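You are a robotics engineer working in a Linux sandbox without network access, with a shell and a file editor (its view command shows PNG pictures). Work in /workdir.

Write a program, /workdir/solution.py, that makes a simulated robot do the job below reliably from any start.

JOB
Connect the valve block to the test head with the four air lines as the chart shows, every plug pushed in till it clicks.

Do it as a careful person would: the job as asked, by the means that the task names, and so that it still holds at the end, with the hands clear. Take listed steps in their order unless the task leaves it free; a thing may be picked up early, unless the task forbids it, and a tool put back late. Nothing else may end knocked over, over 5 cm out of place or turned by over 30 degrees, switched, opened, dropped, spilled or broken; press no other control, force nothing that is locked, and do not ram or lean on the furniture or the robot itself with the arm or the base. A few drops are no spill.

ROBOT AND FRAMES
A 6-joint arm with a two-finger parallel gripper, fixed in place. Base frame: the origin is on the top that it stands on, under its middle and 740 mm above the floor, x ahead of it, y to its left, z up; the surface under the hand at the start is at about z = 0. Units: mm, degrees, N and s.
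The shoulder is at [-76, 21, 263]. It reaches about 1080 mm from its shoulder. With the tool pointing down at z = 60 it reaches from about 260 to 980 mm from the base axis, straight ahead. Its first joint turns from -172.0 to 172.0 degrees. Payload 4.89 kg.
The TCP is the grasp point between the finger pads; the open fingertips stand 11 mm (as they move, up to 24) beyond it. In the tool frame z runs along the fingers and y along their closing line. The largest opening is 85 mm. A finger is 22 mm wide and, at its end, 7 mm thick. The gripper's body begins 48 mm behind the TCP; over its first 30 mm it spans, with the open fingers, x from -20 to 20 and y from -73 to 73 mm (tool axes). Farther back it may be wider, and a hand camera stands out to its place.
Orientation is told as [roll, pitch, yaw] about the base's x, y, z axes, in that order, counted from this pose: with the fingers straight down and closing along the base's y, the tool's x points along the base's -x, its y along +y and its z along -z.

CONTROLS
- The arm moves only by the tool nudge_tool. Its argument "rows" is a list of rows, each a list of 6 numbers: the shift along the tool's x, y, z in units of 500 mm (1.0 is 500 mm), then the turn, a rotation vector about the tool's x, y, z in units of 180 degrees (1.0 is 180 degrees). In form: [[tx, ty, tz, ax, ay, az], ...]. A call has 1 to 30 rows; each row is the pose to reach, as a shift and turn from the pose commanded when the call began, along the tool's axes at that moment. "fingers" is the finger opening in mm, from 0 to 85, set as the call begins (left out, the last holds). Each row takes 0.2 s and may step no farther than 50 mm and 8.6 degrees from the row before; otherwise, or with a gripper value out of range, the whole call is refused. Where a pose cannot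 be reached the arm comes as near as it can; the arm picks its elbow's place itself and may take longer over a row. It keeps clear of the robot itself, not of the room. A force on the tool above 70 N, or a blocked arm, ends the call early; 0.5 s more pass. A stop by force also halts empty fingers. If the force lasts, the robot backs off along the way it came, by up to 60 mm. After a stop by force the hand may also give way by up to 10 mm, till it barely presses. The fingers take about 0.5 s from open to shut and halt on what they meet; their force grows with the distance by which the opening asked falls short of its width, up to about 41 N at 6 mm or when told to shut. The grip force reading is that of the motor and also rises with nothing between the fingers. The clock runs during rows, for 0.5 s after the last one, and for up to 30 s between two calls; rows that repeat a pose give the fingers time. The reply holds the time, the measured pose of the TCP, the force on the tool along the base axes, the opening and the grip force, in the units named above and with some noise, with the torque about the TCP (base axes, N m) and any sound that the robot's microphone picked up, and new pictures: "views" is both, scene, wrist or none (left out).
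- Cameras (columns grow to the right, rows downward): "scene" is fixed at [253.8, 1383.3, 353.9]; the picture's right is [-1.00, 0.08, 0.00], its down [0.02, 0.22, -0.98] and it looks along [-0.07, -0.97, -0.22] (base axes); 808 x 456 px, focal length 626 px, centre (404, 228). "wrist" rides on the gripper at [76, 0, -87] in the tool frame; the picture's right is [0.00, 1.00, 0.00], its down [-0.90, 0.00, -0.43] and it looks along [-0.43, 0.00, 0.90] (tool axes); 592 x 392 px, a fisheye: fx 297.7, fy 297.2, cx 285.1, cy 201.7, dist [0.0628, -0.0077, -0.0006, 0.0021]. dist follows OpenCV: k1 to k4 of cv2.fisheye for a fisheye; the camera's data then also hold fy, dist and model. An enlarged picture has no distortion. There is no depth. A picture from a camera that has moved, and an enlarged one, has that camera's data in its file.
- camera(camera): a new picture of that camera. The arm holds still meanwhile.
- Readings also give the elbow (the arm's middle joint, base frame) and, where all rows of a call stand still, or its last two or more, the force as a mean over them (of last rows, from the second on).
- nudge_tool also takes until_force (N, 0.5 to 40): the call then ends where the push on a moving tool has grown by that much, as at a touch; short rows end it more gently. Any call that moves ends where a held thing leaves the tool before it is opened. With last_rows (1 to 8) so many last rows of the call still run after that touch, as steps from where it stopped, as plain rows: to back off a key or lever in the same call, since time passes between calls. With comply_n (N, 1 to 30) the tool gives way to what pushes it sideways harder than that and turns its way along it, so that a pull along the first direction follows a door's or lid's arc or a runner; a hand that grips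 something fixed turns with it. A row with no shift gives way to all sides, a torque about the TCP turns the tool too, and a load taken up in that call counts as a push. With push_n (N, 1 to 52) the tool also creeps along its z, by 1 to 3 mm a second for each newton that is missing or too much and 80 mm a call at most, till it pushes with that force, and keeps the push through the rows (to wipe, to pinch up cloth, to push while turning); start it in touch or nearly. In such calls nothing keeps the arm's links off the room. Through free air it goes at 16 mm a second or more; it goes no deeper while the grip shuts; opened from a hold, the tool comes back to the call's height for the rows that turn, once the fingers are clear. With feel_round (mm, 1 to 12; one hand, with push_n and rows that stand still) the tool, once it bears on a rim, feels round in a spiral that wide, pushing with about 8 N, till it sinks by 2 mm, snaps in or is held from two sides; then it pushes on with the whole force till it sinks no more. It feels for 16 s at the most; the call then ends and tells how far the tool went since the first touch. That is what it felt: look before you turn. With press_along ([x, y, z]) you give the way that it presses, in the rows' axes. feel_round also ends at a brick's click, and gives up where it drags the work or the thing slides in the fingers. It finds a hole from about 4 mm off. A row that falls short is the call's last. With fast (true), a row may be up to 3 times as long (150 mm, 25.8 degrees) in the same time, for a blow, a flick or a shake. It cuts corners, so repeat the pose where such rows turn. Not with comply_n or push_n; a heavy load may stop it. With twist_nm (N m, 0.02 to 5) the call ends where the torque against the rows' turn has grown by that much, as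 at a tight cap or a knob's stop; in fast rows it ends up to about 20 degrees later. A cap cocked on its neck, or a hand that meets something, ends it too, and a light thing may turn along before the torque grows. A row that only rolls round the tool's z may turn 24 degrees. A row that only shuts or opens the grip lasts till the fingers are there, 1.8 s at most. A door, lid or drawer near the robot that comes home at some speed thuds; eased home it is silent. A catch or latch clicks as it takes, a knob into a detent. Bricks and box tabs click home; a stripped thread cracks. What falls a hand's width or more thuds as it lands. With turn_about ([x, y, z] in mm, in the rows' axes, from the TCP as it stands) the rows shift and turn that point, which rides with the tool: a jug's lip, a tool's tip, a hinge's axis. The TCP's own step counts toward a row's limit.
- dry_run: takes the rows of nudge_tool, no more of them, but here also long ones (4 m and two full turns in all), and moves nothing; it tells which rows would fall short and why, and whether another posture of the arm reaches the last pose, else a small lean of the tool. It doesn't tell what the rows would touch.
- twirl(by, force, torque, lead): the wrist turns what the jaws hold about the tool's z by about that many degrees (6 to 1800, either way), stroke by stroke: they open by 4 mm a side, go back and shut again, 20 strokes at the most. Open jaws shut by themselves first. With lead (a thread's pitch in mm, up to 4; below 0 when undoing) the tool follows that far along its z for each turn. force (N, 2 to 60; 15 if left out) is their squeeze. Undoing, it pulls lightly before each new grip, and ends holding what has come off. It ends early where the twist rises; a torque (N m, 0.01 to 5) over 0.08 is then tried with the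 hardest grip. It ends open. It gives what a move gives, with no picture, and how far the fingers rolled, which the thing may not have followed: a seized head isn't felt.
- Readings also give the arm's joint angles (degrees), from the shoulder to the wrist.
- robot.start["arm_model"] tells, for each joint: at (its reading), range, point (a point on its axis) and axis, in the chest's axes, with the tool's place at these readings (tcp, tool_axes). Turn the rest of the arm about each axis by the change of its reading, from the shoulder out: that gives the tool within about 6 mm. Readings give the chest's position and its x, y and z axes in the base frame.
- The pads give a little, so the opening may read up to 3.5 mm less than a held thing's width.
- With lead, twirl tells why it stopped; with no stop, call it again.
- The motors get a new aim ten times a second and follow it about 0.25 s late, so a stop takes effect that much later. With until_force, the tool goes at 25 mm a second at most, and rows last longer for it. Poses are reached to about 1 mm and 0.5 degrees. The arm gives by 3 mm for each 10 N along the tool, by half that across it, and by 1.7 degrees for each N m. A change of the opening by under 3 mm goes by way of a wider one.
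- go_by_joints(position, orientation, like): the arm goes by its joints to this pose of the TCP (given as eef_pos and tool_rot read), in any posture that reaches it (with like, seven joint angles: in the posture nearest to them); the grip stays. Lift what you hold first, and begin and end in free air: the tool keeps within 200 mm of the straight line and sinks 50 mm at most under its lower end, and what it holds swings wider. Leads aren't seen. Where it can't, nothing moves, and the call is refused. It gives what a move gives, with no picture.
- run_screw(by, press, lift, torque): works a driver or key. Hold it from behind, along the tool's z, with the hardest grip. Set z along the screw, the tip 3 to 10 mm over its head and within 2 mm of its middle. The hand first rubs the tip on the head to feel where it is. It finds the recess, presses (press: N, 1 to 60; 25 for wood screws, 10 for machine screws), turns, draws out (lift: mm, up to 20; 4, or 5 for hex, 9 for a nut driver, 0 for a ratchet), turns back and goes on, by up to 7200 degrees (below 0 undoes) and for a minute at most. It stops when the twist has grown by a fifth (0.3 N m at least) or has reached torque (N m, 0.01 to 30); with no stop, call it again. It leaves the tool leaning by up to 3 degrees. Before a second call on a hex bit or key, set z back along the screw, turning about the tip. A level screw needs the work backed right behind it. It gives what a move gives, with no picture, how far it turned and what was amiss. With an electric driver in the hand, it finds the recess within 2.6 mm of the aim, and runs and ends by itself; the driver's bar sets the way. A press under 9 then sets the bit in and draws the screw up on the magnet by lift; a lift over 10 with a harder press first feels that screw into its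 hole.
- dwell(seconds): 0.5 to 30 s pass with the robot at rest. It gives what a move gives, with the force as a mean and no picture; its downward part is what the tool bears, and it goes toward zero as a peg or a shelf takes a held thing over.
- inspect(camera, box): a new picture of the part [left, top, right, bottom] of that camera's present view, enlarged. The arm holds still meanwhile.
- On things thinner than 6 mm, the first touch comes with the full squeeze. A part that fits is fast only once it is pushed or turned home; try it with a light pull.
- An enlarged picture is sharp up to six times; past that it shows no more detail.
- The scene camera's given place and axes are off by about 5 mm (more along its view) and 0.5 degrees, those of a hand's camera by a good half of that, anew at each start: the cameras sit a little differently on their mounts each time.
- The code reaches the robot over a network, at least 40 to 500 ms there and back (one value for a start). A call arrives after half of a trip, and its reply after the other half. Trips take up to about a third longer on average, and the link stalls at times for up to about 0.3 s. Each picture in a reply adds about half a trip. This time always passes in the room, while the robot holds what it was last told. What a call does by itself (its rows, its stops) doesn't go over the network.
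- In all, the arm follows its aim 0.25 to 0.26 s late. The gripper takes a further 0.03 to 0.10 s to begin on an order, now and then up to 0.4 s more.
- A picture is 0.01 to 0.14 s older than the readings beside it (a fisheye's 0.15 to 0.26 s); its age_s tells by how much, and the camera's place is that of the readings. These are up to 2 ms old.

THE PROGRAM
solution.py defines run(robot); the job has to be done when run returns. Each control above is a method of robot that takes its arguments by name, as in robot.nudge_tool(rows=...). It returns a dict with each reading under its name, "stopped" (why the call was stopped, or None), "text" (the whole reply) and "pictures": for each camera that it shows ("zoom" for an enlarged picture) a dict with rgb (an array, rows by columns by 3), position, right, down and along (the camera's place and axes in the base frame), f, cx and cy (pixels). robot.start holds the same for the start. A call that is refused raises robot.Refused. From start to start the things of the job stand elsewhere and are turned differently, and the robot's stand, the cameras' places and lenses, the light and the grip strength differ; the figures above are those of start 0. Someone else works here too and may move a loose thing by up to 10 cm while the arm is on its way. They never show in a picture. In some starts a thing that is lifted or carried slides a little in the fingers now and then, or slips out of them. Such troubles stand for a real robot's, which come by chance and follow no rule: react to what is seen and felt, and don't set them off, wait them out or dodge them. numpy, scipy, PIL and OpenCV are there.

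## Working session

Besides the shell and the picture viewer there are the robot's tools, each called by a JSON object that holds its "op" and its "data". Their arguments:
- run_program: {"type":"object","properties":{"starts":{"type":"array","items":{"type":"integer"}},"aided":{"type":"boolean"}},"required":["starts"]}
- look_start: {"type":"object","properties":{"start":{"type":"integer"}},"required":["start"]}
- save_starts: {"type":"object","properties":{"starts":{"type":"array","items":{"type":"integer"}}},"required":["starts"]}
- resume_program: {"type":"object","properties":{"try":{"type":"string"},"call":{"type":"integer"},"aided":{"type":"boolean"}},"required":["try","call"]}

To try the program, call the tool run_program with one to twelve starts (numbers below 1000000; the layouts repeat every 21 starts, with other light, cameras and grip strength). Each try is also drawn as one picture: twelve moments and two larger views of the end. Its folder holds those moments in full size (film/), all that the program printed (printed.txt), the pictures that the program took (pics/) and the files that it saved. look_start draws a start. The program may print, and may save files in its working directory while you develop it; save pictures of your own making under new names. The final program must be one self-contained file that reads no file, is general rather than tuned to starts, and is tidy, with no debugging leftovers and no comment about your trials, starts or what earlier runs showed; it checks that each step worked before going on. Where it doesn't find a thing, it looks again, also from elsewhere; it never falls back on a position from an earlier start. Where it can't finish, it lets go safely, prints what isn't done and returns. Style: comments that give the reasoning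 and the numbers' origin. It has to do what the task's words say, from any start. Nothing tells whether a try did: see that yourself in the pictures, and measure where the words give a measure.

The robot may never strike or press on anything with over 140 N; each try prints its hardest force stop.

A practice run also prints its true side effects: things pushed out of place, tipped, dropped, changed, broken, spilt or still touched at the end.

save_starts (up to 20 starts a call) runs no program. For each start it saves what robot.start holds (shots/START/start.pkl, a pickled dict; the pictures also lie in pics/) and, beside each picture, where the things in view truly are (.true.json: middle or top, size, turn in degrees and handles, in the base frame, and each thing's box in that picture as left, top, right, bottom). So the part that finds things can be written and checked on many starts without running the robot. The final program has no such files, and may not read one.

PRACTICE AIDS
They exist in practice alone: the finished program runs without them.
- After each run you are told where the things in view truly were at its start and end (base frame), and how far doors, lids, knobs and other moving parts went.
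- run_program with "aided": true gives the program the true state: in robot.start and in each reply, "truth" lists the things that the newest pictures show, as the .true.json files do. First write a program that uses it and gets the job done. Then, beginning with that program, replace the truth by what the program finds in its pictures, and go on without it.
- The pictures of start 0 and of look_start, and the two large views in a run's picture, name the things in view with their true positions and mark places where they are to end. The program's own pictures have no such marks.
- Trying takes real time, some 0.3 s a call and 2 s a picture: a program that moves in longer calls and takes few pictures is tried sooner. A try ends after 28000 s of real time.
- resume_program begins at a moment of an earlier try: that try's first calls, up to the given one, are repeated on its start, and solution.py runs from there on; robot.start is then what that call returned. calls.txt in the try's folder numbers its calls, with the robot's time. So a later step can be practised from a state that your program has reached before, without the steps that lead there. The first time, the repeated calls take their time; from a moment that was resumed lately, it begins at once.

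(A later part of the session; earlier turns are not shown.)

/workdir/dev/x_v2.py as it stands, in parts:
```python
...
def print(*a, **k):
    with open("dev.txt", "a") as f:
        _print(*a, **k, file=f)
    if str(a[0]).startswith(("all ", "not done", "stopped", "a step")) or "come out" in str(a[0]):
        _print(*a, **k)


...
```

View /workdir/runs/065_start3086/pics/010_zoom.png

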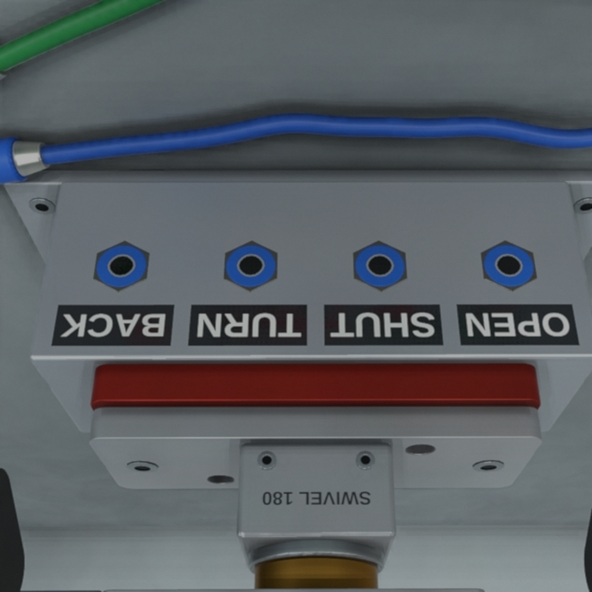

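{"op": "run_program", "data": {"starts": [3087,3088,3090,3092,3095,3096,3098,3099,3104,3106,3114,3117]}}

```text
start 3087: the program ran to its end; ended at 524 s after 343 calls; force stops 0; side effects: none; picture: runs/066_start3087/film.png
truly, at the start (base frame, mm): blue air line middle [126.0, 400.0, 5.0]; blue air plug middle [255.0, 645.0, 7.0], turned -26.0 degrees; blue air plug middle [-25.0, 169.0, 7.0], turned 141.0 degrees; yellow air line middle [90.0, 532.0, 4.0]; yellow air plug middle [292.0, 720.0, 7.0], turned -39.0 degrees; yellow air plug middle [-113.0, 344.0, 7.0], turned 131.0 degrees; green air line middle [178.0, 479.0, 9.0]; green air plug middle [337.0, 705.0, 8.0], turned -33.0 degrees; green air plug middle [-9.0, 277.0, 7.0], turned 134.0 degrees; red air line middle [186.0, 495.0, 5.0]; red air plug middle [432.0, 621.0, 7.0], turned 114.0 degrees; red air plug middle [-47.0, 347.0, 7.0], turned -53.0 degrees; air line chart middle [590.0, 486.0, 133.0], turned -108.0 degrees
truly, at the end (base frame, mm): blue air line middle [83.0, 464.0, 23.0]; blue air plug middle [268.0, 474.0, 40.0], turned -137.0 degrees; blue air plug middle [49.0, 256.0, 40.0], turned -137.0 degrees; yellow air line middle [51.0, 439.0, 24.0]; yellow air plug middle [239.0, 446.0, 40.0], turned -123.0 degrees; yellow air plug middle [105.0, 311.0, 40.0], turned 48.0 degrees; green air line middle [22.0, 412.0, 24.0]; green air plug middle [212.0, 418.0, 40.0], turned -136.0 degrees; green air plug middle [21.0, 227.0, 40.0], turned -135.0 degrees; red air line middle [27.0, 431.0, 22.0]; red air plug middle [184.0, 389.0, 40.0], turned 44.0 degrees; red air plug middle [77.0, 283.0, 40.0], turned 46.0 degrees
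the yellow plug has clicked into the head's first port
the yellow plug has clicked into valve port 2
the red plug has clicked into the head's second port
the red plug has clicked into valve port 4
the green plug has clicked into the head's fourth port
the green plug has clicked into valve port 3
the blue line has been moved to free its plug
the blue line has been moved to free its plug
the blue line has been moved to free its plug
the blue plug has clicked into the head's third port
the blue plug has clicked into valve port 1
all four lines are connected as the chart shows

start 3088: the program ran to its end; ended at 462 s after 351 calls; force stops 0; side effects: none; picture: runs/066_start3088/film.png
truly, at the start (base frame, mm): blue air line middle [349.0, 241.0, 5.0]; blue air plug middle [624.0, 216.0, 7.0], turned 83.0 degrees; blue air plug middle [73.0, 251.0, 7.0], turned -93.0 degrees; yellow air line middle [473.0, 289.0, 4.0]; yellow air plug middle [749.0, 308.0, 7.0], turned -38.0 degrees; yellow air plug middle [196.0, 288.0, 7.0], turned -84.0 degrees; green air line middle [501.0, 209.0, 4.0]; green air plug middle [777.0, 228.0, 7.0], turned 91.0 degrees; green air plug middle [225.0, 192.0, 7.0], turned 90.0 degrees; red air line middle [322.0, 250.0, 4.0]; red air plug middle [597.0, 242.0, 7.0], turned -89.0 degrees; red air plug middle [50.0, 210.0, 7.0], turned -75.0 degrees; air line chart middle [814.0, -67.0, 133.0], turned -152.0 degrees
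truly, at the end (base frame, mm): blue air line middle [413.0, 269.0, 18.0]; blue air plug middle [575.0, 146.0, 40.0], turned -175.0 degrees; blue air plug middle [265.0, 146.0, 40.0], turned -2.0 degrees; yellow air line middle [406.0, 275.0, 22.0]; yellow air plug middle [535.0, 146.0, 40.0], turned -174.0 degrees; yellow air plug middle [345.0, 146.0, 40.0], turned 2.0 degrees; green air line middle [361.0, 277.0, 20.0]; green air plug middle [495.0, 146.0, 40.0], turned 179.0 degrees; green air plug middle [225.0, 146.0, 40.0], turned 173.0 degrees; red air line middle [367.0, 286.0, 24.0]; red air plug middle [455.0, 146.0, 40.0], turned 178.0 degrees; red air plug middle [305.0, 146.0, 40.0], turned 0.0 degrees
the yellow plug has clicked into the head's first port
the yellow plug has clicked into valve port 2
the blue plug has clicked into the head's third port
the blue line has been moved to free its plug
the blue plug has clicked into valve port 1
the red line has been moved to free its plug
the red plug has clicked into valve port 4
the red plug has clicked into the head's second port
the green line has been moved to free its plug
the green plug has clicked into the head's fourth port
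the green plug has clicked into valve port 3
all four lines are connected as the chart shows

start 3090: the program ran to its end; ended at 501 s after 309 calls; force stops 0; side effects: none; picture: runs/066_start3090/film.png
truly, at the start (base frame, mm): blue air line middle [444.0, -397.0, 4.0]; blue air plug middle [676.0, -548.0, 7.0], turned -128.0 degrees; blue air plug middle [215.0, -242.0, 7.0], turned -117.0 degrees; yellow air line middle [370.0, -245.0, 4.0]; yellow air plug middle [565.0, -441.0, 7.0], turned -127.0 degrees; yellow air plug middle [174.0, -49.0, 7.0], turned 43.0 degrees; green air line middle [284.0, -422.0, 4.0]; green air plug middle [488.0, -608.0, 7.0], turned 39.0 degrees; green air plug middle [80.0, -235.0, 7.0], turned 44.0 degrees; red air line middle [376.0, -356.0, 5.0]; red air plug middle [567.0, -556.0, 7.0], turned 44.0 degrees; red air plug middle [196.0, -145.0, 7.0], turned -142.0 degrees
truly, at the end (base frame, mm): blue air line middle [376.0, -348.0, 21.0]; blue air plug middle [403.0, -551.0, 40.0], turned 137.0 degrees; blue air plug middle [184.0, -332.0, 40.0], turned 124.0 degrees; yellow air line middle [394.0, -347.0, 21.0]; yellow air plug middle [375.0, -523.0, 40.0], turned 138.0 degrees; yellow air plug middle [241.0, -388.0, 40.0], turned 130.0 degrees; green air line middle [355.0, -329.0, 21.0]; green air plug middle [347.0, -494.0, 40.0], turned -57.0 degrees; green air plug middle [156.0, -304.0, 40.0], turned 136.0 degrees; red air line middle [357.0, -306.0, 23.0]; red air plug middle [319.0, -466.0, 40.0], turned 136.0 degrees; red air plug middle [212.0, -360.0, 40.0], turned -46.0 degrees
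the yellow line has been moved to free its plug
the yellow plug has clicked into the head's first port
the yellow plug has clicked into valve port 2
the red plug has clicked into the head's second port
the red plug has clicked into valve port 4
the blue plug has clicked into the head's third port
the blue plug has clicked into valve port 1
the green line has been moved to free its plug
the green line has been moved to free its plug
the green plug has clicked into the head's fourth port
the green plug has clicked into valve port 3
all four lines are connected as the chart shows

start 3092: the program ran to its end; ended at 411 s after 245 calls; force stops 0; side effects: none; picture: runs/066_start3092/film.png
truly, at the start (base frame, mm): blue air line middle [414.0, 246.0, 4.0]; blue air plug middle [690.0, 266.0, 7.0], turned 91.0 degrees; blue air plug middle [138.0, 226.0, 7.0], turned 93.0 degrees; yellow air line middle [427.0, 338.0, 4.0]; yellow air plug middle [685.0, 411.0, 7.0], turned 118.0 degrees; yellow air plug middle [152.0, 324.0, 7.0], turned 89.0 degrees; green air line middle [574.0, 301.0, 4.0]; green air plug middle [851.0, 289.0, 7.0], turned 83.0 degrees; green air plug middle [298.0, 318.0, 7.0], turned -95.0 degrees; red air line middle [495.0, 340.0, 5.0]; red air plug middle [770.0, 324.0, 7.0], turned -93.0 degrees; red air plug middle [219.0, 356.0, 7.0], turned 89.0 degrees
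truly, at the end (base frame, mm): blue air line middle [510.0, 319.0, 20.0]; blue air plug middle [675.0, 196.0, 40.0], turned 179.0 degrees; blue air plug middle [365.0, 196.0, 40.0], turned 175.0 degrees; yellow air line middle [512.0, 329.0, 24.0]; yellow air plug middle [635.0, 196.0, 40.0], turned -170.0 degrees; yellow air plug middle [445.0, 196.0, 40.0], turned 3.0 degrees; green air line middle [471.0, 323.0, 20.0]; green air plug middle [595.0, 196.0, 40.0], turned -179.0 degrees; green air plug middle [325.0, 196.0, 40.0], turned 17.0 degrees; red air line middle [476.0, 337.0, 22.0]; red air plug middle [555.0, 196.0, 40.0], turned -178.0 degrees; red air plug middle [405.0, 196.0, 40.0], turned 1.0 degrees
the red plug has clicked into the head's second port
the red line has been moved to free its plug
the red plug has clicked into valve port 4
the yellow plug has clicked into valve port 2
the yellow plug has clicked into the head's first port
the green plug has clicked into the head's fourth port
the green plug has clicked into valve port 3
the blue plug has clicked into the head's third port
the blue plug has clicked into valve port 1
all four lines are connected as the chart shows

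start 3095: the program ran to its end; ended at 444 s after 288 calls; force stops 0; side effects: none; picture: runs/066_start3095/film.png
truly, at the start (base frame, mm): blue air line middle [515.0, 290.0, 4.0]; blue air plug middle [790.0, 290.0, 7.0], turned 87.0 degrees; blue air plug middle [250.0, 237.0, 7.0], turned 108.0 degrees; yellow air line middle [417.0, 233.0, 8.0]; yellow air plug middle [691.0, 196.0, 7.0], turned 90.0 degrees; yellow air plug middle [151.0, 308.0, 7.0], turned -112.0 degrees; green air line middle [623.0, 249.0, 4.0]; green air plug middle [898.0, 259.0, 7.0], turned 89.0 degrees; green air plug middle [351.0, 210.0, 7.0], turned 101.0 degrees; red air line middle [679.0, 337.0, 4.0]; red air plug middle [955.0, 350.0, 7.0], turned 89.0 degrees; red air plug middle [403.0, 325.0, 7.0], turned -86.0 degrees
truly, at the end (base frame, mm): blue air line middle [564.0, 320.0, 19.0]; blue air plug middle [725.0, 196.0, 40.0], turned -16.0 degrees; blue air plug middle [415.0, 196.0, 40.0], turned -179.0 degrees; yellow air line middle [556.0, 326.0, 24.0]; yellow air plug middle [685.0, 196.0, 40.0], turned -176.0 degrees; yellow air plug middle [495.0, 196.0, 40.0], turned -1.0 degrees; green air line middle [512.0, 327.0, 20.0]; green air plug middle [645.0, 196.0, 40.0], turned -180.0 degrees; green air plug middle [375.0, 196.0, 40.0], turned 178.0 degrees; red air line middle [520.0, 337.0, 21.0]; red air plug middle [605.0, 197.0, 40.0], turned -117.0 degrees; red air plug middle [455.0, 196.0, 40.0], turned 1.0 degrees
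the yellow line has been moved to free its plug
the green line has been moved to free its plug
the red line has been moved to free its plug
the red plug has clicked into the head's second port
the red plug has clicked into valve port 4
the blue plug has clicked into valve port 1
the blue plug has clicked into the head's third port
the yellow plug has clicked into valve port 2
the yellow plug has clicked into the head's first port
the green plug has clicked into the head's fourth port
the green plug has clicked into valve port 3
all four lines are connected as the chart shows

start 3096: the program ran to its end; ended at 551 s after 353 calls; force stops 0; side effects: none; picture: runs/066_start3096/film.png
truly, at the start (base frame, mm): blue air line middle [411.0, 219.0, 10.0]; blue air plug middle [683.0, 191.0, 7.0], turned 75.0 degrees; blue air plug middle [138.0, 197.0, 8.0], turned -110.0 degrees; yellow air line middle [520.0, 389.0, 4.0]; yellow air plug middle [797.0, 382.0, 7.0], turned -84.0 degrees; yellow air plug middle [244.0, 397.0, 7.0], turned 87.0 degrees; green air line middle [364.0, 221.0, 8.0]; green air plug middle [638.0, 228.0, 8.0], turned -170.0 degrees; green air plug middle [94.0, 179.0, 7.0], turned 97.0 degrees; red air line middle [488.0, 242.0, 4.0]; red air plug middle [764.0, 261.0, 7.0], turned 92.0 degrees; red air plug middle [212.0, 225.0, 7.0], turned -68.0 degrees
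truly, at the end (base frame, mm): blue air line middle [427.0, 319.0, 18.0]; blue air plug middle [575.0, 196.0, 40.0], turned -9.0 degrees; blue air plug middle [265.0, 197.0, 40.0], turned 1.0 degrees; yellow air line middle [419.0, 331.0, 21.0]; yellow air plug middle [535.0, 196.0, 40.0], turned -35.0 degrees; yellow air plug middle [345.0, 196.0, 40.0], turned 2.0 degrees; green air line middle [373.0, 320.0, 22.0]; green air plug middle [495.0, 196.0, 40.0], turned -180.0 degrees; green air plug middle [225.0, 196.0, 40.0], turned 179.0 degrees; red air line middle [397.0, 334.0, 25.0]; red air plug middle [455.0, 196.0, 40.0], turned 178.0 degrees; red air plug middle [305.0, 196.0, 40.0], turned -179.0 degrees
the yellow plug has clicked into the head's first port
the yellow plug has clicked into valve port 2
the red line has been moved to free its plug
the red plug has clicked into the head's second port
the red plug has clicked into valve port 4
the blue plug has clicked into valve port 1
the green line has been moved to free its plug
the green line has been moved to free its plug
the green line has been moved to free its plug
the blue line has been moved to free its plug
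the green plug has clicked into the head's fourth port
the blue plug has clicked into the head's third port
the green plug has clicked into valve port 3
all four lines are connected as the chart shows

start 3098: the program ran to its end; ended at 426 s after 254 calls; force stops 0; side effects: none; picture: runs/066_start3098/film.png
truly, at the start (base frame, mm): blue air line middle [472.0, 315.0, 4.0]; blue air plug middle [748.0, 307.0, 7.0], turned 85.0 degrees; blue air plug middle [195.0, 322.0, 7.0], turned 87.0 degrees; yellow air line middle [345.0, 449.0, 4.0]; yellow air plug middle [622.0, 448.0, 7.0], turned -82.0 degrees; yellow air plug middle [69.0, 449.0, 7.0], turned 88.0 degrees; green air line middle [449.0, 263.0, 4.0]; green air plug middle [724.0, 239.0, 7.0], turned 77.0 degrees; green air plug middle [173.0, 287.0, 7.0], turned 82.0 degrees; red air line middle [454.0, 421.0, 4.0]; red air plug middle [730.0, 426.0, 7.0], turned 88.0 degrees; red air plug middle [177.0, 417.0, 7.0], turned -88.0 degrees; air line chart middle [790.0, -5.0, 133.0], turned -147.0 degrees
truly, at the end (base frame, mm): blue air line middle [412.0, 369.0, 18.0]; blue air plug middle [575.0, 246.0, 40.0], turned -178.0 degrees; blue air plug middle [265.0, 246.0, 40.0], turned 175.0 degrees; yellow air line middle [409.0, 378.0, 21.0]; yellow air plug middle [535.0, 246.0, 40.0], turned -162.0 degrees; yellow air plug middle [345.0, 246.0, 40.0], turned 2.0 degrees; green air line middle [366.0, 376.0, 20.0]; green air plug middle [495.0, 246.0, 40.0], turned 177.0 degrees; green air plug middle [225.0, 246.0, 40.0], turned -178.0 degrees; red air line middle [370.0, 387.0, 23.0]; red air plug middle [455.0, 246.0, 40.0], turned -4.0 degrees; red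 air plug middle [305.0, 246.0, 40.0], turned 0.0 degrees
the yellow plug has clicked into valve port 2
the yellow plug has clicked into the head's first port
the red plug has clicked into the head's second port
the red plug has clicked into valve port 4
the blue plug has clicked into the head's third port
the blue plug has clicked into valve port 1
the green line has been moved to free its plug
the green plug has clicked into valve port 3
the green plug has clicked into the head's fourth port
all four lines are connected as the chart shows

start 3099: the program ran to its end; ended at 829 s after 439 calls; force stops 0; side effects: none; picture: runs/066_start3099/film.png
truly, at the start (base frame, mm): blue air line middle [533.0, 379.0, 7.0]; blue air plug middle [795.0, 454.0, 7.0], turned 115.0 degrees; blue air plug middle [261.0, 342.0, 7.0], turned -84.0 degrees; yellow air line middle [502.0, 342.0, 5.0]; yellow air plug middle [776.0, 361.0, 7.0], turned -93.0 degrees; yellow air plug middle [246.0, 257.0, 7.0], turned 133.0 degrees; green air line middle [376.0, 307.0, 4.0]; green air plug middle [652.0, 304.0, 7.0], turned 80.0 degrees; green air plug middle [99.0, 311.0, 7.0], turned 87.0 degrees; red air line middle [436.0, 382.0, 7.0]; red air plug middle [711.0, 374.0, 7.0], turned -93.0 degrees; red air plug middle [162.0, 416.0, 7.0], turned 81.0 degrees
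truly, at the end (base frame, mm): blue air line middle [406.0, 370.0, 27.0]; blue air plug middle [575.0, 246.0, 40.0], turned -179.0 degrees; blue air plug middle [265.0, 246.0, 40.0], turned -180.0 degrees; yellow air line middle [413.0, 382.0, 23.0]; yellow air plug middle [535.0, 246.0, 40.0], turned 180.0 degrees; yellow air plug middle [345.0, 247.0, 40.0], turned -177.0 degrees; green air line middle [371.0, 376.0, 21.0]; green air plug middle [495.0, 247.0, 40.0], turned -172.0 degrees; green air plug middle [225.0, 246.0, 40.0], turned -10.0 degrees; red air line middle [390.0, 388.0, 24.0]; red air plug middle [455.0, 246.0, 40.0], turned -178.0 degrees; red air plug middle [306.0, 246.0, 40.0], turned 3.0 degrees
the yellow line has been moved to free its plug
the red plug has clicked into the head's second port
the red line has been moved to free its plug
the red line has been moved to free its plug
the red line has been moved to free its plug
the red line has been moved to free its plug
the blue line has been moved to free its plug
the red plug has clicked into valve port 4
the blue plug has clicked into valve port 1
the blue line has been moved to free its plug
the blue line has been moved to free its plug
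the yellow line has been moved to free its plug
the blue plug has clicked into the head's third port
the yellow line has been moved to free its plug
the yellow plug has clicked into the head's first port
the yellow plug has clicked into valve port 2
the green plug has clicked into the head's fourth port
the green plug has clicked into valve port 3
all four lines are connected as the chart shows

start 3104: the program ran to its end; ended at 546 s after 308 calls; force stops 0; side effects: none; picture: runs/066_start3104/film.png
truly, at the start (base frame, mm): blue air line middle [520.0, 344.0, 4.0]; blue air plug middle [795.0, 338.0, 7.0], turned 93.0 degrees; blue air plug middle [246.0, 337.0, 7.0], turned 96.0 degrees; yellow air line middle [676.0, 357.0, 27.0]; yellow air plug middle [925.0, 444.0, 7.0], turned -86.0 degrees; yellow air plug middle [496.0, 176.0, 74.0], turned -162.0 degrees; green air line middle [515.0, 282.0, 4.0]; green air plug middle [791.0, 271.0, 7.0], turned 80.0 degrees; green air plug middle [239.0, 293.0, 7.0], turned 84.0 degrees; red air line middle [468.0, 307.0, 35.0]; red air plug middle [370.0, 243.0, 13.0], turned 130.0 degrees; red air plug middle [300.0, 403.0, 8.0], turned -110.0 degrees
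truly, at the end (base frame, mm): blue air line middle [507.0, 368.0, 18.0]; blue air plug middle [674.0, 246.0, 40.0], turned -177.0 degrees; blue air plug middle [365.0, 246.0, 40.0], turned 24.0 degrees; yellow air line middle [507.0, 377.0, 24.0]; yellow air plug middle [635.0, 246.0, 40.0], turned -175.0 degrees; yellow air plug middle [445.0, 246.0, 40.0], turned 155.0 degrees; green air line middle [461.0, 376.0, 20.0]; green air plug middle [595.0, 247.0, 40.0], turned -9.0 degrees; green air plug middle [325.0, 246.0, 40.0], turned -176.0 degrees; red air line middle [481.0, 387.0, 23.0]; red air plug middle [555.0, 246.0, 40.0], turned 4.0 degrees; red air plug middle [405.0, 247.0, 40.0], turned -4.0 degrees
the red line has been moved to free its plug
the red plug has clicked into valve port 4
the yellow line has been moved to free its plug
the yellow plug has clicked into the head's first port
the yellow plug has clicked into valve port 2
the red plug has clicked into the head's second port
the blue plug has clicked into the head's third port
the blue plug has clicked into valve port 1
the green plug has clicked into valve port 3
the green plug has clicked into the head's fourth port
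all four lines are connected as the chart shows

start 3106: the program ran to its end; ended at 518 s after 300 calls; force stops 0; side effects: none; picture: runs/066_start3106/film.png
truly, at the start (base frame, mm): blue air line middle [430.0, -480.0, 4.0]; blue air plug middle [456.0, -755.0, 7.0], turned 1.0 degrees; blue air plug middle [376.0, -211.0, 7.0], turned 16.0 degrees; yellow air line middle [332.0, -382.0, 31.0]; yellow air plug middle [209.0, -580.0, 129.0], turned -64.0 degrees; yellow air plug middle [355.0, -121.0, 7.0], turned -178.0 degrees; green air line middle [363.0, -469.0, 7.0]; green air plug middle [409.0, -742.0, 7.0], turned 8.0 degrees; green air plug middle [325.0, -195.0, 7.0], turned -175.0 degrees; red air line middle [452.0, -355.0, 4.0]; red air plug middle [508.0, -626.0, 7.0], turned 10.0 degrees; red air plug middle [391.0, -86.0, 7.0], turned 0.0 degrees
truly, at the end (base frame, mm): blue air line middle [416.0, -403.0, 21.0]; blue air plug middle [295.0, -575.0, 40.0], turned -178.0 degrees; blue air plug middle [295.0, -265.0, 40.0], turned 92.0 degrees; yellow air line middle [429.0, -417.0, 21.0]; yellow air plug middle [296.0, -535.0, 40.0], turned -90.0 degrees; yellow air plug middle [295.0, -344.0, 40.0], turned -89.0 degrees; green air line middle [424.0, -365.0, 24.0]; green air plug middle [295.0, -495.0, 40.0], turned -89.0 degrees; green air plug middle [295.0, -225.0, 40.0], turned -90.0 degrees; red air line middle [436.0, -392.0, 22.0]; red air plug middle [295.0, -455.0, 40.0], turned -94.0 degrees; red air plug middle [295.0, -305.0, 40.0], turned -89.0 degrees
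the green line has been moved to free its plug
the yellow plug has clicked into valve port 2
the red plug has clicked into the head's second port
the red plug has clicked into valve port 4
the yellow plug has clicked into the head's first port
the green plug has clicked into the head's fourth port
the green plug has clicked into valve port 3
the blue line has been moved to free its plug
the blue plug has clicked into valve port 1
the blue plug has clicked into the head's third port
all four lines are connected as the chart shows

start 3114: the program ran to its end; ended at 562 s after 336 calls; force stops 0; side effects: none; picture: runs/066_start3114/film.png
truly, at the start (base frame, mm): blue air line middle [352.0, -384.0, 36.0]; blue air plug middle [198.0, -572.0, 96.0], turned -66.0 degrees; blue air plug middle [401.0, -125.0, 7.0], turned 174.0 degrees; yellow air line middle [495.0, -506.0, 4.0]; yellow air plug middle [510.0, -782.0, 7.0], turned -169.0 degrees; yellow air plug middle [480.0, -229.0, 7.0], turned 1.0 degrees; green air line middle [320.0, -394.0, 4.0]; green air plug middle [349.0, -669.0, 7.0], turned -3.0 degrees; green air plug middle [290.0, -119.0, 7.0], turned 2.0 degrees; red air line middle [376.0, -513.0, 4.0]; red air plug middle [424.0, -785.0, 7.0], turned 4.0 degrees; red air plug middle [328.0, -240.0, 7.0], turned -168.0 degrees
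truly, at the end (base frame, mm): blue air line middle [419.0, -410.0, 23.0]; blue air plug middle [295.0, -574.0, 40.0], turned 93.0 degrees; blue air plug middle [295.0, -265.0, 40.0], turned 87.0 degrees; yellow air line middle [429.0, -411.0, 25.0]; yellow air plug middle [296.0, -535.0, 40.0], turned -104.0 degrees; yellow air plug middle [295.0, -345.0, 40.0], turned -88.0 degrees; green air line middle [426.0, -367.0, 20.0]; green air plug middle [296.0, -495.0, 40.0], turned 92.0 degrees; green air plug middle [295.0, -225.0, 40.0], turned 82.0 degrees; red air line middle [432.0, -397.0, 24.0]; red air plug middle [295.0, -455.0, 40.0], turned 87.0 degrees; red air plug middle [295.0, -305.0, 40.0], turned 92.0 degrees
the blue line has been moved to free its plug
the red line has been moved to free its plug
the yellow plug has clicked into the head's first port
the yellow plug has clicked into valve port 2
the blue plug has clicked into the head's third port
the blue plug has clicked into valve port 1
the red plug has clicked into valve port 4
the red plug has clicked into the head's second port
the green line has been moved to free its plug
the green plug has clicked into the head's fourth port
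the green line has been moved to free its plug
the green plug has clicked into valve port 3
all four lines are connected as the chart shows

start 3117: the program ran to its end; ended at 695 s after 448 calls; force stops 0; side effects: none; picture: runs/066_start3117/film.png
truly, at the start (base frame, mm): blue air line middle [411.0, 219.0, 10.0]; blue air plug middle [683.0, 191.0, 7.0], turned 75.0 degrees; blue air plug middle [138.0, 197.0, 8.0], turned -110.0 degrees; yellow air line middle [520.0, 389.0, 4.0]; yellow air plug middle [797.0, 382.0, 7.0], turned -84.0 degrees; yellow air plug middle [244.0, 397.0, 7.0], turned 87.0 degrees; green air line middle [364.0, 221.0, 8.0]; green air plug middle [638.0, 228.0, 8.0], turned -170.0 degrees; green air plug middle [94.0, 179.0, 7.0], turned 97.0 degrees; red air line middle [488.0, 242.0, 4.0]; red air plug middle [764.0, 261.0, 7.0], turned 92.0 degrees; red air plug middle [212.0, 225.0, 7.0], turned -68.0 degrees
truly, at the end (base frame, mm): blue air line middle [428.0, 318.0, 25.0]; blue air plug middle [575.0, 196.0, 40.0], turned 0.0 degrees; blue air plug middle [265.0, 196.0, 40.0], turned -2.0 degrees; yellow air line middle [413.0, 330.0, 22.0]; yellow air plug middle [535.0, 196.0, 40.0], turned -13.0 degrees; yellow air plug middle [345.0, 197.0, 40.0], turned 8.0 degrees; green air line middle [372.0, 326.0, 22.0]; green air plug middle [495.0, 196.0, 40.0], turned 0.0 degrees; green air plug middle [225.0, 197.0, 40.0], turned -14.0 degrees; red air line middle [396.0, 335.0, 24.0]; red air plug middle [455.0, 197.0, 40.0], turned 166.0 degrees; red air plug middle [305.0, 196.0, 40.0], turned -175.0 degrees
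the yellow plug has clicked into the head's first port
the yellow plug has clicked into valve port 2
the red line has been moved to free its plug
the red plug has clicked into the head's second port
the red plug has clicked into valve port 4
the blue line has been moved to free its plug
the blue line has been moved to free its plug
the green line has been moved to free its plug
the green line has been moved to free its plug
the green plug has clicked into the head's fourth port
the green line has been moved to free its plug
the green line has been moved to free its plug
the green line has been moved to free its plug
the blue line has been moved to free its plug
the green line has been moved to free its plug
the green plug has clicked into valve port 3
the blue plug has clicked into the head's third port
the blue plug has clicked into valve port 1
all four lines are connected as the chart shows
```

```bash
cd /workdir; cmp solution.py runs/066_start3117/solution.py && cmp solution.py runs/065_start3068/solution.py && echo same; sed -n 40,62p runs/066_start3099/calls.txt | cut -c1-260; echo; cat runs/06[56]_*/calls.txt | grep -o -i -E "left the tool|pop|thud|leant|lean[a-z]*|blocked|refused|crack|stopped[^;,]{0,70}" | sed -E 's/row [0-9]+/row N/' | sort | uniq -c; grep -l -i "left the tool" runs/06[56]_*/calls.txt; grep -h -v -E "clicked into|moved to free|all four" runs/06[56]_*/printed.txt
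```

```text
same
40 65.5 s nudge_tool
41 66.1 s dry_run
42 69.1 s nudge_tool
43 69.7 s dry_run
44 72.6 s nudge_tool
45 73.8 s dry_run
46 77.4 s nudge_tool
47 78.1 s dry_run
48 79.9 s nudge_tool
49 80.6 s dry_run
50 81.0 s dry_run
51 82.2 s nudge_tool
52 83.2 s nudge_tool
53 84.9 s nudge_tool
54 86.6 s nudge_tool
55 91.8 s nudge_tool
56 93.3 s nudge_tool
57 93.8 s inspect
58 95.0 s nudge_tool
59 96.0 s nudge_tool
60 101.3 s nudge_tool
61 103.3 s nudge_tool
62 104.3 s nudge_tool
```

```bash
cd /workdir; cat src/p5_lines.py; python - <<'E'
import ast,re
s=open('solution.py').read(); t=ast.parse(s)
names=[n.name for n in ast.walk(t) if isinstance(n,(ast.FunctionDef,ast.ClassDef))]
names+=[x.id for n in t.body if isinstance(n,ast.Assign) for g in n.targets for x in ast.walk(g) if isinstance(x,ast.Name)]
names+=[a.asname or a.name for n in t.body if isinstance(n,(ast.Import,ast.ImportFrom)) for a in n.names]
print('unused:',[n for n in set(names) if len(re.findall(r'\b'+n+r'\b',s))<2])
print('file access:',re.findall(r'\bopen\(|np\.load|imread|imwrite',s))
print([l for l in s.splitlines() if re.search(r'trial|start \d|earlier run|layout|\btries\b',l,re.I)])
E
```

```text
# ---------------------------------------------------------------- finding the lines

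# A line, measured from pictures: a 7 mm hose with a plug at each end.  Along a plug's
# axis, from the middle of its coloured body: steel ferrule, body, steel stem.
HOSE_RADIUS, FERRULE_RADIUS, BODY_RADIUS, STEM_RADIUS = 3.5, 5.0, 7.0, 3.2
FERRULE_END, BODY_HALF, STEM_END = -21.0, 13.0, 26.0
LINE_LENGTH = 545.0  # between the middles of the two bodies
# Parts of the blocks in the lines' colours (rings, jaws, supply hose; plate, buttons; brass).
LOOKALIKES = {
    "blue": np.array([[x - 11, x + 11, -1, 1, PORT_Z - 11, PORT_Z + 11] for x in PORT_X]
                     + [[342, 426, 6, 56, 128, 168], [45, 75, 55, 100, 0, 50]], float),
    "red": np.array([[220, 362, 3, 57, 73, 88], [-8, 128, 17, 29, 95, 100]], float),
    "yellow": np.array([[-64, -22, 15, 41, 29, 53], [275, 309, 13, 48, 161, 180], [268, 314, 8, 52, 118, 138]], float),
    "green": np.zeros((0, 6))}
CHART_BARS = np.array([[-125, 125, LOWEST_ROW - 18, LOWEST_ROW + 3 * ROW_PITCH + 18, -1, 1]])


def ray_depth(origin, rays, boxes):
    """How far each ray runs before it meets one of the boxes."""
    depth = np.full(rays.shape[:-1], np.inf, np.float32)
    inverse = (1 / np.where(np.abs(rays) < 1e-6, 1e-6, rays)).astype(np.float32)
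    for box in boxes:
        a, b = ((side - origin).astype(np.float32) * inverse for side in (box[::2], box[1::2]))
        near, far = np.minimum(a, b).max(-1), np.maximum(a, b).min(-1)
        depth = np.where((near < far) & (near > 0), np.minimum(depth, near), depth)
    return depth


class Sight:
    """A view of the hand's camera, sorted into the four colours."""

    def __init__(self, view, room, pose, gap):
        self.view = view
        origin, axes, box = room.chart
        self.cover, self.ridge, self.miss, self.radius = {}, {}, {}, {}
        strength = colourfulness(cv2.GaussianBlur(balanced(view.rgb), (0, 0), 0.6))
        for colour, value in strength.items():
            strong = value[value > 0.2]
            full = np.clip(np.median(strong), 0.3, 0.6) if len(strong) > 30 else 0.4
            self.cover[colour] = np.clip(value / full, 0, 1)
            inside = ndimage.distance_transform_edt(self.cover[colour] > 0.5)
            smooth = cv2.GaussianBlur(inside, (0, 0), 0.8)
            ridge = (inside > 0) & (smooth > ndimage.maximum_filter(smooth, 3) - 0.3)
            rays = view.rays(np.argwhere(ridge)[:, ::-1])
            ridge[ridge] = np.isinf(np.minimum(ray_depth(view.pos, rays, LOOKALIKES[colour]),
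                                               ray_depth((view.pos - origin) @ axes, rays @ axes, CHART_BARS)))
            self.ridge[colour] = np.argwhere(ridge)[:, ::-1].astype(float)
            self.radius[colour] = ndimage.maximum_filter(inside, 3)[ridge] - 0.5
            self.miss[colour] = ndimage.distance_transform_edt(~ridge) if ridge.any() else inside + 99
        self.coloured = sum(self.cover.values())
        # How far the camera sees before the hand or a fixed thing is in the way.
        columns, rows = np.meshgrid(*(np.arange(1, n, 4) for n in view.size))
        rays, arm, (p, R) = view.rays(np.dstack([columns, rows])), room.arm, pose
        parts = [ray_depth(view.pos, rays, BLOCKS),
                 ray_depth(arm.to_base(view.pos), rays @ arm.axes.T, STAND),
                 ray_depth((view.pos - p) @ R, rays @ R, hand_boxes(gap)[:9] + (-3, 3) * 3),
                 ray_depth((view.pos - origin) @ axes, rays @ axes, box)]
        depth = np.minimum(np.min(parts, 0), 5000)
        self.depth = cv2.resize(depth, tuple(view.size), interpolation=cv2.INTER_NEAREST)

    def sees(self, points, pixels):
        return self.view.inside(pixels, 2) & (norm(points - self.view.pos) < sample(self.depth, pixels, 0) + 12)


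def cloud(sights, colour, room):
    """Points on the middle of a line, with its radius there.

    Each pixel on the middle of a band of this colour is followed along its ray to the
    height where the other views have such a band too.  Where the views can't tell,
    the line is taken to lie on the table."""
    heights = np.concatenate([np.arange(HOSE_RADIUS, 20, 1.5), np.arange(21, 185, 3.0), np.arange(-90, 0, 3.0)])
    found = []
    for sight in sights:
        view, pixels = sight.view, sight.ridge[colour]
        rays = view.rays(pixels)
        keep = np.flatnonzero(rays[:, 2] < -0.35)[::max(1, len(pixels) // 900)]
        pixels, rays, radius = pixels[keep], rays[keep], sight.radius[colour][keep]
        length = (heights - view.pos[2]) / rays[:, 2:]
        points = view.pos + rays[:, None] * length[..., None]
        cost = np.tile(0.35 * (heights > 8) + 0.35 * (heights > 15) + 0.7 * (heights < 0) + 0.004 * np.abs(heights),
                       (len(pixels), 1))
        cost[(length < 40) | ((heights < 0) & (from_edge(points) > 0))] = np.inf
        cost[length > sample(sight.depth, pixels, 0)[:, None] + 25] = np.inf
        agree, deny = np.zeros(cost.shape), np.zeros(cost.shape)
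        for other in sights:
            if other is not sight:
                at = other.view.project(points)
                miss = np.maximum(sample(other.miss[colour], at) - 0.4, 0) * other.view.pixel_size(points)
                covered = sample(other.coloured, at, 0) > 0.4
                seen = other.sees(points, at)
                cost += np.where(seen, np.minimum(miss, np.where(covered, 2.5, 6)), 2.5)
                agree += seen & (miss < 2.5)
                deny += seen & ~covered & (miss > 5)
        best = (np.arange(len(pixels)), cost.argmin(1))
        points = points[best]
        good = np.isfinite(cost[best]) & (deny[best] == 0) & ((agree[best] > 0) | (best[1] == 0))
        good &= (agree[best] > 0) | (from_edge(points) > -10)
        good &= (room.distance(points) > -3.0) & (norm(points - (150, -60, 0)) < 750)
        found.append(np.column_stack([points, radius * view.pixel_size(points), agree[best]])[good])
    return np.concatenate(found)


class Passing:
    """How rays pass an axis: how far beside it, and where along it."""

    def __init__(self, origins, rays, middle, axis):
        start = origins - middle
        self.ahead, self.cos = start @ axis, rays @ axis
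        self.sin = np.sqrt(np.maximum(1 - self.cos ** 2, 1e-4))
        self.along = (self.ahead - self.cos * (start * rays).sum(-1)) / self.sin ** 2
        self.beside = np.abs((start * (rays @ np.cross(axis, np.eye(3)))).sum(-1)) / self.sin

    def outside(self, rear, front, radius):
        """By how much (mm) each ray misses this round piece on the axis; below 0 for a hit."""
        bulge = np.abs(self.cos) * np.sqrt(np.maximum(radius ** 2 - self.beside ** 2, 0))
        beyond = (np.abs(self.along - (rear + front) / 2) - (front - rear) / 2) * self.sin - bulge
        return np.maximum(self.beside - radius, beyond)


def drawn_plug(origins, rays, middle, axis, blur):
    """How much of each ray's pixel the coloured parts of a plug and its hose would cover."""
    passing = Passing(origins, rays, middle, axis)
    hose, ferrule, body, stem = (0.5 - 0.5 * np.tanh(passing.outside(*part) / blur) for part in (
        (FERRULE_END - 15, FERRULE_END, HOSE_RADIUS), (FERRULE_END, -BODY_HALF, FERRULE_RADIUS),
        (-BODY_HALF, BODY_HALF, BODY_RADIUS), (BODY_HALF, STEM_END, STEM_RADIUS)))
    body = body * (1 - ferrule * (passing.ahead < -BODY_HALF)) * (1 - stem * (passing.ahead > BODY_HALF))
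    return np.maximum(body, hose * (1 - ferrule * (passing.ahead > FERRULE_END)))


@dataclasses.dataclass
class Plug:
    middle: np.ndarray  # of the body
    axis: np.ndarray  # toward the stem
    misfit: float = 0.0  # the share of its outline's area that the pictures contradict
    views: int = 0
    roll: float = 0.0  # about its axis, which only matters to a hand that holds it

    @property
    def frame(self):
        angles = [heading_of(self.axis), -pitch_of(self.axis), self.roll]
        return Rotation.from_euler("ZYX", angles, degrees=True).as_matrix()

    def balls(self):
        return np.array([[*(self.middle + at * self.axis), radius] for at, radius in (
            (-17, FERRULE_RADIUS), (-9, BODY_RADIUS), (-3, BODY_RADIUS), (3, BODY_RADIUS), (9, BODY_RADIUS),
            (17, STEM_RADIUS), (23, STEM_RADIUS))])

    def settled(self):
        """Pictures tell height and pitch to about 1 mm and 1 degree; a plug that is within
        a few of these of lying flat on the table does so."""
        if abs(self.middle[2] - BODY_RADIUS) > 3 or self.middle[1] < TABLE_FRONT:
            return self
        pitch = pitch_of(self.axis)
        axis = direction(heading_of(self.axis), pitch * (abs(pitch) > 3.5))
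        height = np.clip(self.middle[2], BODY_RADIUS, BODY_RADIUS + 25 * abs(axis[2]))
        return dataclasses.replace(self, middle=np.append(self.middle[:2], height), axis=axis)


def fit_plug(sights, colour, middle, axis):
    """The plug near this guess whose outline best fits all the views; None if unseen."""
    x = np.array([*middle, heading_of(axis), pitch_of(axis)])
    for soft in (1.5, 0.5):
        areas = []
        for sight in sights:
            view, size = sight.view, sight.view.pixel_size(x[:3])
            at = view.project(x[:3])
            ticks = np.arange(-24, 24.1, max(size, 1.2)) / size
            pixels = at + np.stack(np.meshgrid(ticks, ticks), -1).reshape(-1, 2)
            pixels = pixels[norm(pixels - at) * size < 24]
            cover = sample(sight.cover[colour], pixels)
            free = sight.sees(x[:3], pixels) & (sample(sight.coloured, pixels) - cover < 0.3)
            if free[norm(pixels - at) * size < 13].mean() > 0.5:
                rays = view.rays(pixels[free])
                areas.append((view.pos + 0 * rays, rays, cover[free], np.full(len(rays), np.hypot(1.2 * size, soft))))
        if not areas:
            return None
        (origins, rays, seen, blur), guess = map(np.concatenate, zip(*areas)), x

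        def drawn(x):
            return drawn_plug(origins, rays, x[:3], direction(*x[3:]), blur)

        # The weak pull toward the guess settles what a single view leaves open.
        x = least_squares(lambda x: np.append(drawn(x) - seen, (x - guess) * (0.02, 0.02, 0.1, 0.005, 0.03)), x,
                          x_scale=(1, 1, 1, 4, 4), loss="soft_l1", f_scale=0.3, max_nfev=12, ftol=2e-3).x
    model = drawn(x)
    return Plug(x[:3], direction(*x[3:]), np.sum(np.abs(model - seen) > 0.5) / max(model.sum(), 1), len(areas))


def clusters(points, link):
    """The indices of each group of points that hang together by links this long."""
    if not len(points):
        return []
    pairs = cKDTree(points).query_pairs(link, output_type="ndarray")
    graph = coo_matrix((np.ones(len(pairs)), pairs.T), (len(points),) * 2)
    count, labels = connected_components(graph, directed=False)
    return [np.flatnonzero(labels == k) for k in range(count)]


def thinned(points, step):
    """The points averaged in cells of this size."""
    _, cell = np.unique(np.round(points / step), axis=0, return_inverse=True)
    return np.column_stack([np.bincount(cell.ravel(), c) for c in points.T]) / np.bincount(cell.ravel())[:, None]


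def along(way):
    """How far each point of a way is from its beginning."""
    return np.append(0, np.cumsum(norm(np.diff(way, axis=0))))


def evenly(way, count):
    at = along(way)
    return np.column_stack([np.interp(np.linspace(0, at[-1], count), at, c) for c in way.T])


def trace(points, start, end=None, avoid=None):
    """The way along these points of a hose from `start` to `end`, or else as far as a line
    is long.  Gaps are bridged, but at a price that makes the way keep to the hose.  It
    keeps off the way `avoid` where it can."""
    points = np.vstack([start, points] + ([] if end is None else [end]))
    d = norm(points[:, None] - points)
    used = 0 if avoid is None else cKDTree(avoid).query(points)[0] < 9
    cost, previous = dijkstra(np.maximum(d, d * d / 14) * (1 + 3 * used), indices=0, return_predecessors=True)
    length = np.zeros(len(points))
    for k in np.argsort(cost)[1:]:
        length[k] = length[previous[k]] + d[k, previous[k]]
    way = [len(points) - 1 if end is not None else np.where(length < LINE_LENGTH + 30, length, 0).argmax()]
    while way[-1]:
        way.append(previous[way[-1]])
    return points[way[::-1]]


class Line:
    """One line as some views show it: points along it and its plugs."""

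    def __init__(self, sights, colour, room, near=None):
        self.colour, self.points, self.plugs = colour, np.zeros((0, 3)), []
        found = cloud(sights, colour, room)
        # Chance matches are specks, while a line is long; crossings and ferrules leave gaps.
        for link, least in ((9.0, 2.5), (45.0, 40.0)):
            points = found[:, :3]
            keep = [k for k in clusters(points, link) if len(k) > 3 and norm(np.ptp(points[k], axis=0)) > least]
            if not keep:
                return
            found = found[np.concatenate(keep)]
        self.points = thinned(found[:, :3], 3.0)
        thick = found[found[:, 3] > 5.0, :3]
        for k in sorted(clusters(thick, 12.0), key=len, reverse=True)[:5]:
            middle = np.median(thick[k], 0)
            d = norm(self.points - middle)
            hose = self.points[(d > 18) & (d < 42)]
            if len(k) < 3 or (near is not None and norm(middle - near) > 130):
                continue
            if not len(hose) or any(norm(middle - plug.middle) < 22 for plug in self.plugs):
                continue
            # Its own hose may also pass by the plug: try each piece as the one that enters it.
            fits = [fit_plug(sights, colour, middle, unit(middle - hose[j].mean(0))) for j in clusters(hose, 12.0)[:3]]
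            fits = [plug for plug in fits if plug is not None and plug.misfit < 0.25 and plug.views > 1]
            fits = [plug for plug in fits if all(norm(plug.middle - other.middle) > 12 for other in self.plugs)]
            self.plugs += sorted(fits, key=lambda plug: plug.misfit)[:1]
        self.plugs = [plug.settled() for plug in sorted(self.plugs, key=lambda plug: plug.misfit)[:2]]

    def balls(self, but=None):
        """The line as balls (x, y, z, radius); `but` leaves out a plug and the hose just behind it."""
        points = self.points
        for plug in self.plugs:
            local = (points - plug.middle) @ plug.frame
            aside = norm(local[:, 1:] * (1, 0.35)) > 8 - 0.2 * np.minimum(local[:, 0] - FERRULE_END, 0)
            points = points[aside | (local[:, 0] < (-45 if plug is but else FERRULE_END)) | (local[:, 0] > STEM_END)]
        hose = np.column_stack([points, np.full(len(points), HOSE_RADIUS)])
        return np.concatenate([hose] + [plug.balls() for plug in self.plugs if plug is not but])

    def course(self, start, end=None):
        """Points every 10 mm along the line, from `start` at one of its ends to the other.
        Where that end isn't known, the hose is taken to run straight on out of sight."""
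        way = trace(self.points, start, end)
        at = along(way)
        missing = LINE_LENGTH - at[-1]
        if end is None and missing > 0:
            onward = unit(way[-1] - way[np.searchsorted(at, at[-1] - 50)]) * (1, 1, way[-1, 2] < 0)
            way = np.vstack([way, way[-1] + missing * onward])
        elif missing > 50 and len(self.solid):
            # The way has cut across a loop.  Of the two ways round that, the smoother one is right.
            far, rounds = self.solid[cKDTree(way).query(self.solid)[0].argmax()], []
            for order in (1, -1):
                first, last = (start, end)[::order]
                out = trace(self.points, first, far)
                rounds.append(np.vstack([out, trace(self.points, far, last, avoid=out)[1:]])[::order])
            rounds = [other for other in rounds if along(other)[-1] < LINE_LENGTH + 50]
            way = min(rounds, key=lambda other: np.sum(np.diff(evenly(other, 28), 2, axis=0) ** 2), default=way)
        return evenly(way, 56)

    def solid(self):
        """The points of the longer pieces: where red meets green, say, they blend to specks of yellow."""
        pieces = [self.points[k] for k in clusters(self.points, 8.0)]
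        return np.concatenate([np.zeros((0, 3))] + [piece for piece in pieces if norm(np.ptp(piece, axis=0)) > 40])

    @functools.lru_cache(32)
    def lies_on(self, other):
        """The places where this line passes over the other one: there it is the higher."""
        if not len(self.solid) or not len(other.solid):
            return []
        gap = cKDTree(other.solid[:, :2]).query(self.solid[:, :2])[0]
        places = []
        for k in clusters(self.solid[gap < 7], 15.0):
            mine = self.solid[gap < 7][k]
            near = [line.solid[norm(line.solid[:, None, :2] - mine[:, :2]).min(1) < 14] for line in (self, other)]
            if near[0][:, 2].mean() > near[1][:, 2].mean() + 1.0:
                places.append(mine.mean(0))
        return places

    def piece(self, place):
        """The middle and direction of the hose near this place, as a Plug; None if it isn't plain."""
        for reach in (16, 14):
            points = self.points[norm(self.points - place) < reach]
            if len(points) < 5:
                return None
            place = points.mean(0)
        _, spread, axes = np.linalg.svd(points - place)
        if spread[1] > 0.45 * spread[0]:
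            return None
        if place[2] < HOSE_RADIUS + 2.5 and abs(axes[0, 2]) < 0.25 and place[1] > TABLE_FRONT:
            return Plug(np.append(place[:2], HOSE_RADIUS), direction(heading_of(axes[0])))
        return Plug(place, axes[0])


def slip_seen(view, colour, plug):
    """How far a held plug that points at the ports is from where it is thought to be, by
    its body's front edge; None if no such edge is near.  The picture shows the shift
    across its line of sight only: returns its size and direction."""
    front = plug.middle + BODY_HALF * plug.axis
    across = unit(np.cross(X, front - view.pos))
    # Look 4.5 mm to both sides of the stem, where the outline is 5.4 mm off the axis.
    edge = front + 5.4 * Z * np.sign(across[2])
    step = 0.25
    shifts = np.arange(-12, 12, step)
    points = edge + shifts[:, None, None] * across + np.outer((-4.5, -4, 4, 4.5), X)
    strength = sample(colourfulness(balanced(view.rgb))[colour], view.project(points)).mean(1)
    level = ndimage.minimum_filter1d(strength, 8).max()
    inside = np.flatnonzero(ndimage.minimum_filter1d(strength, 8) > 0.7 * level)[:1]
    beyond = [k for k in np.flatnonzero(strength < 0.4 * level) if level > 0.15 and k > inside[0]]
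    return (shifts[beyond[0]] - step / 2, across) if beyond else None
unused: []
file access: []
[]
```

View /workdir/runs/066_start3117/film.png

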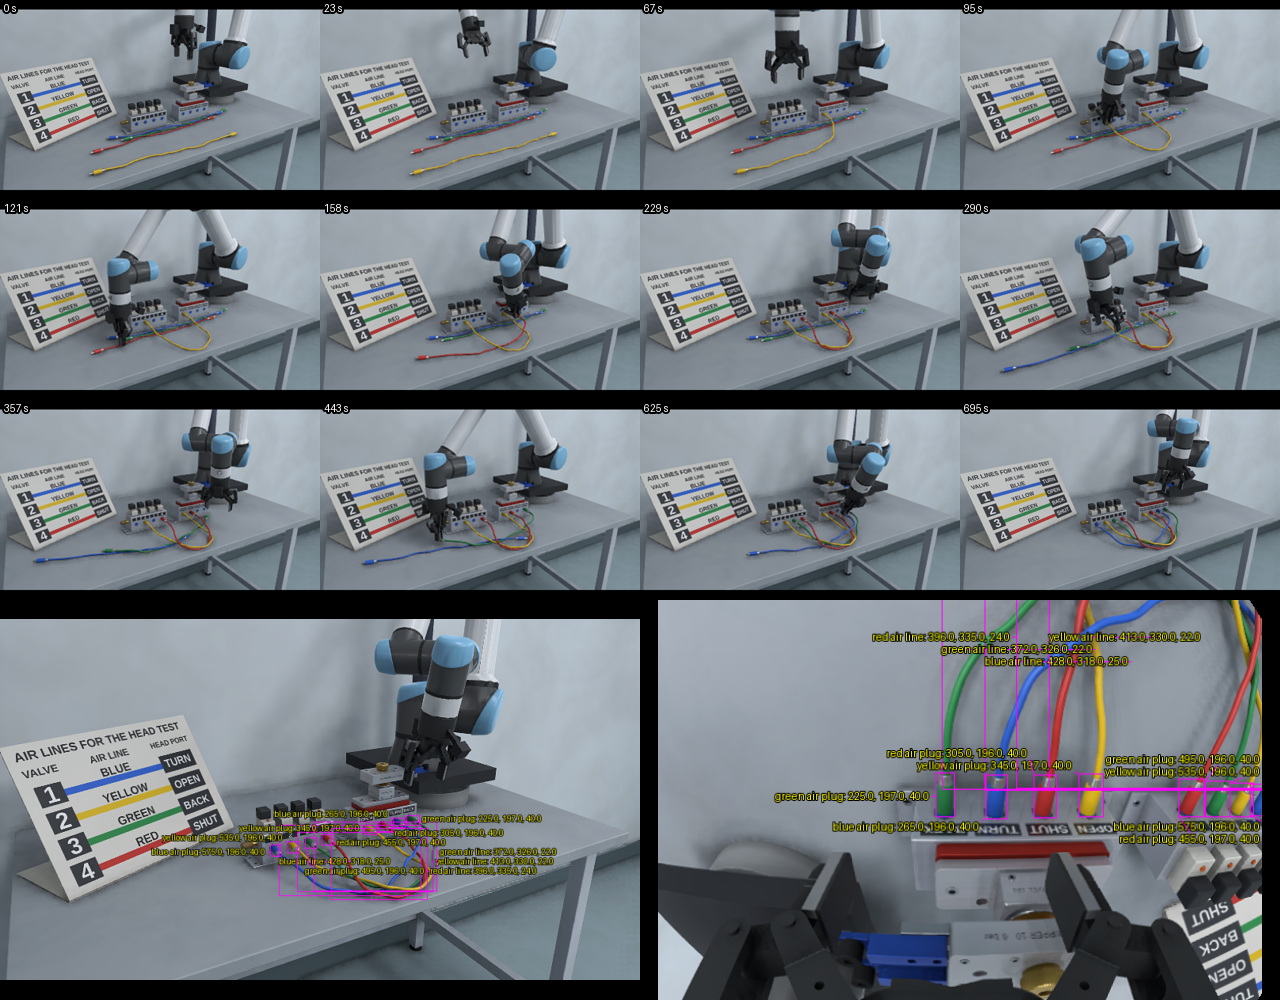

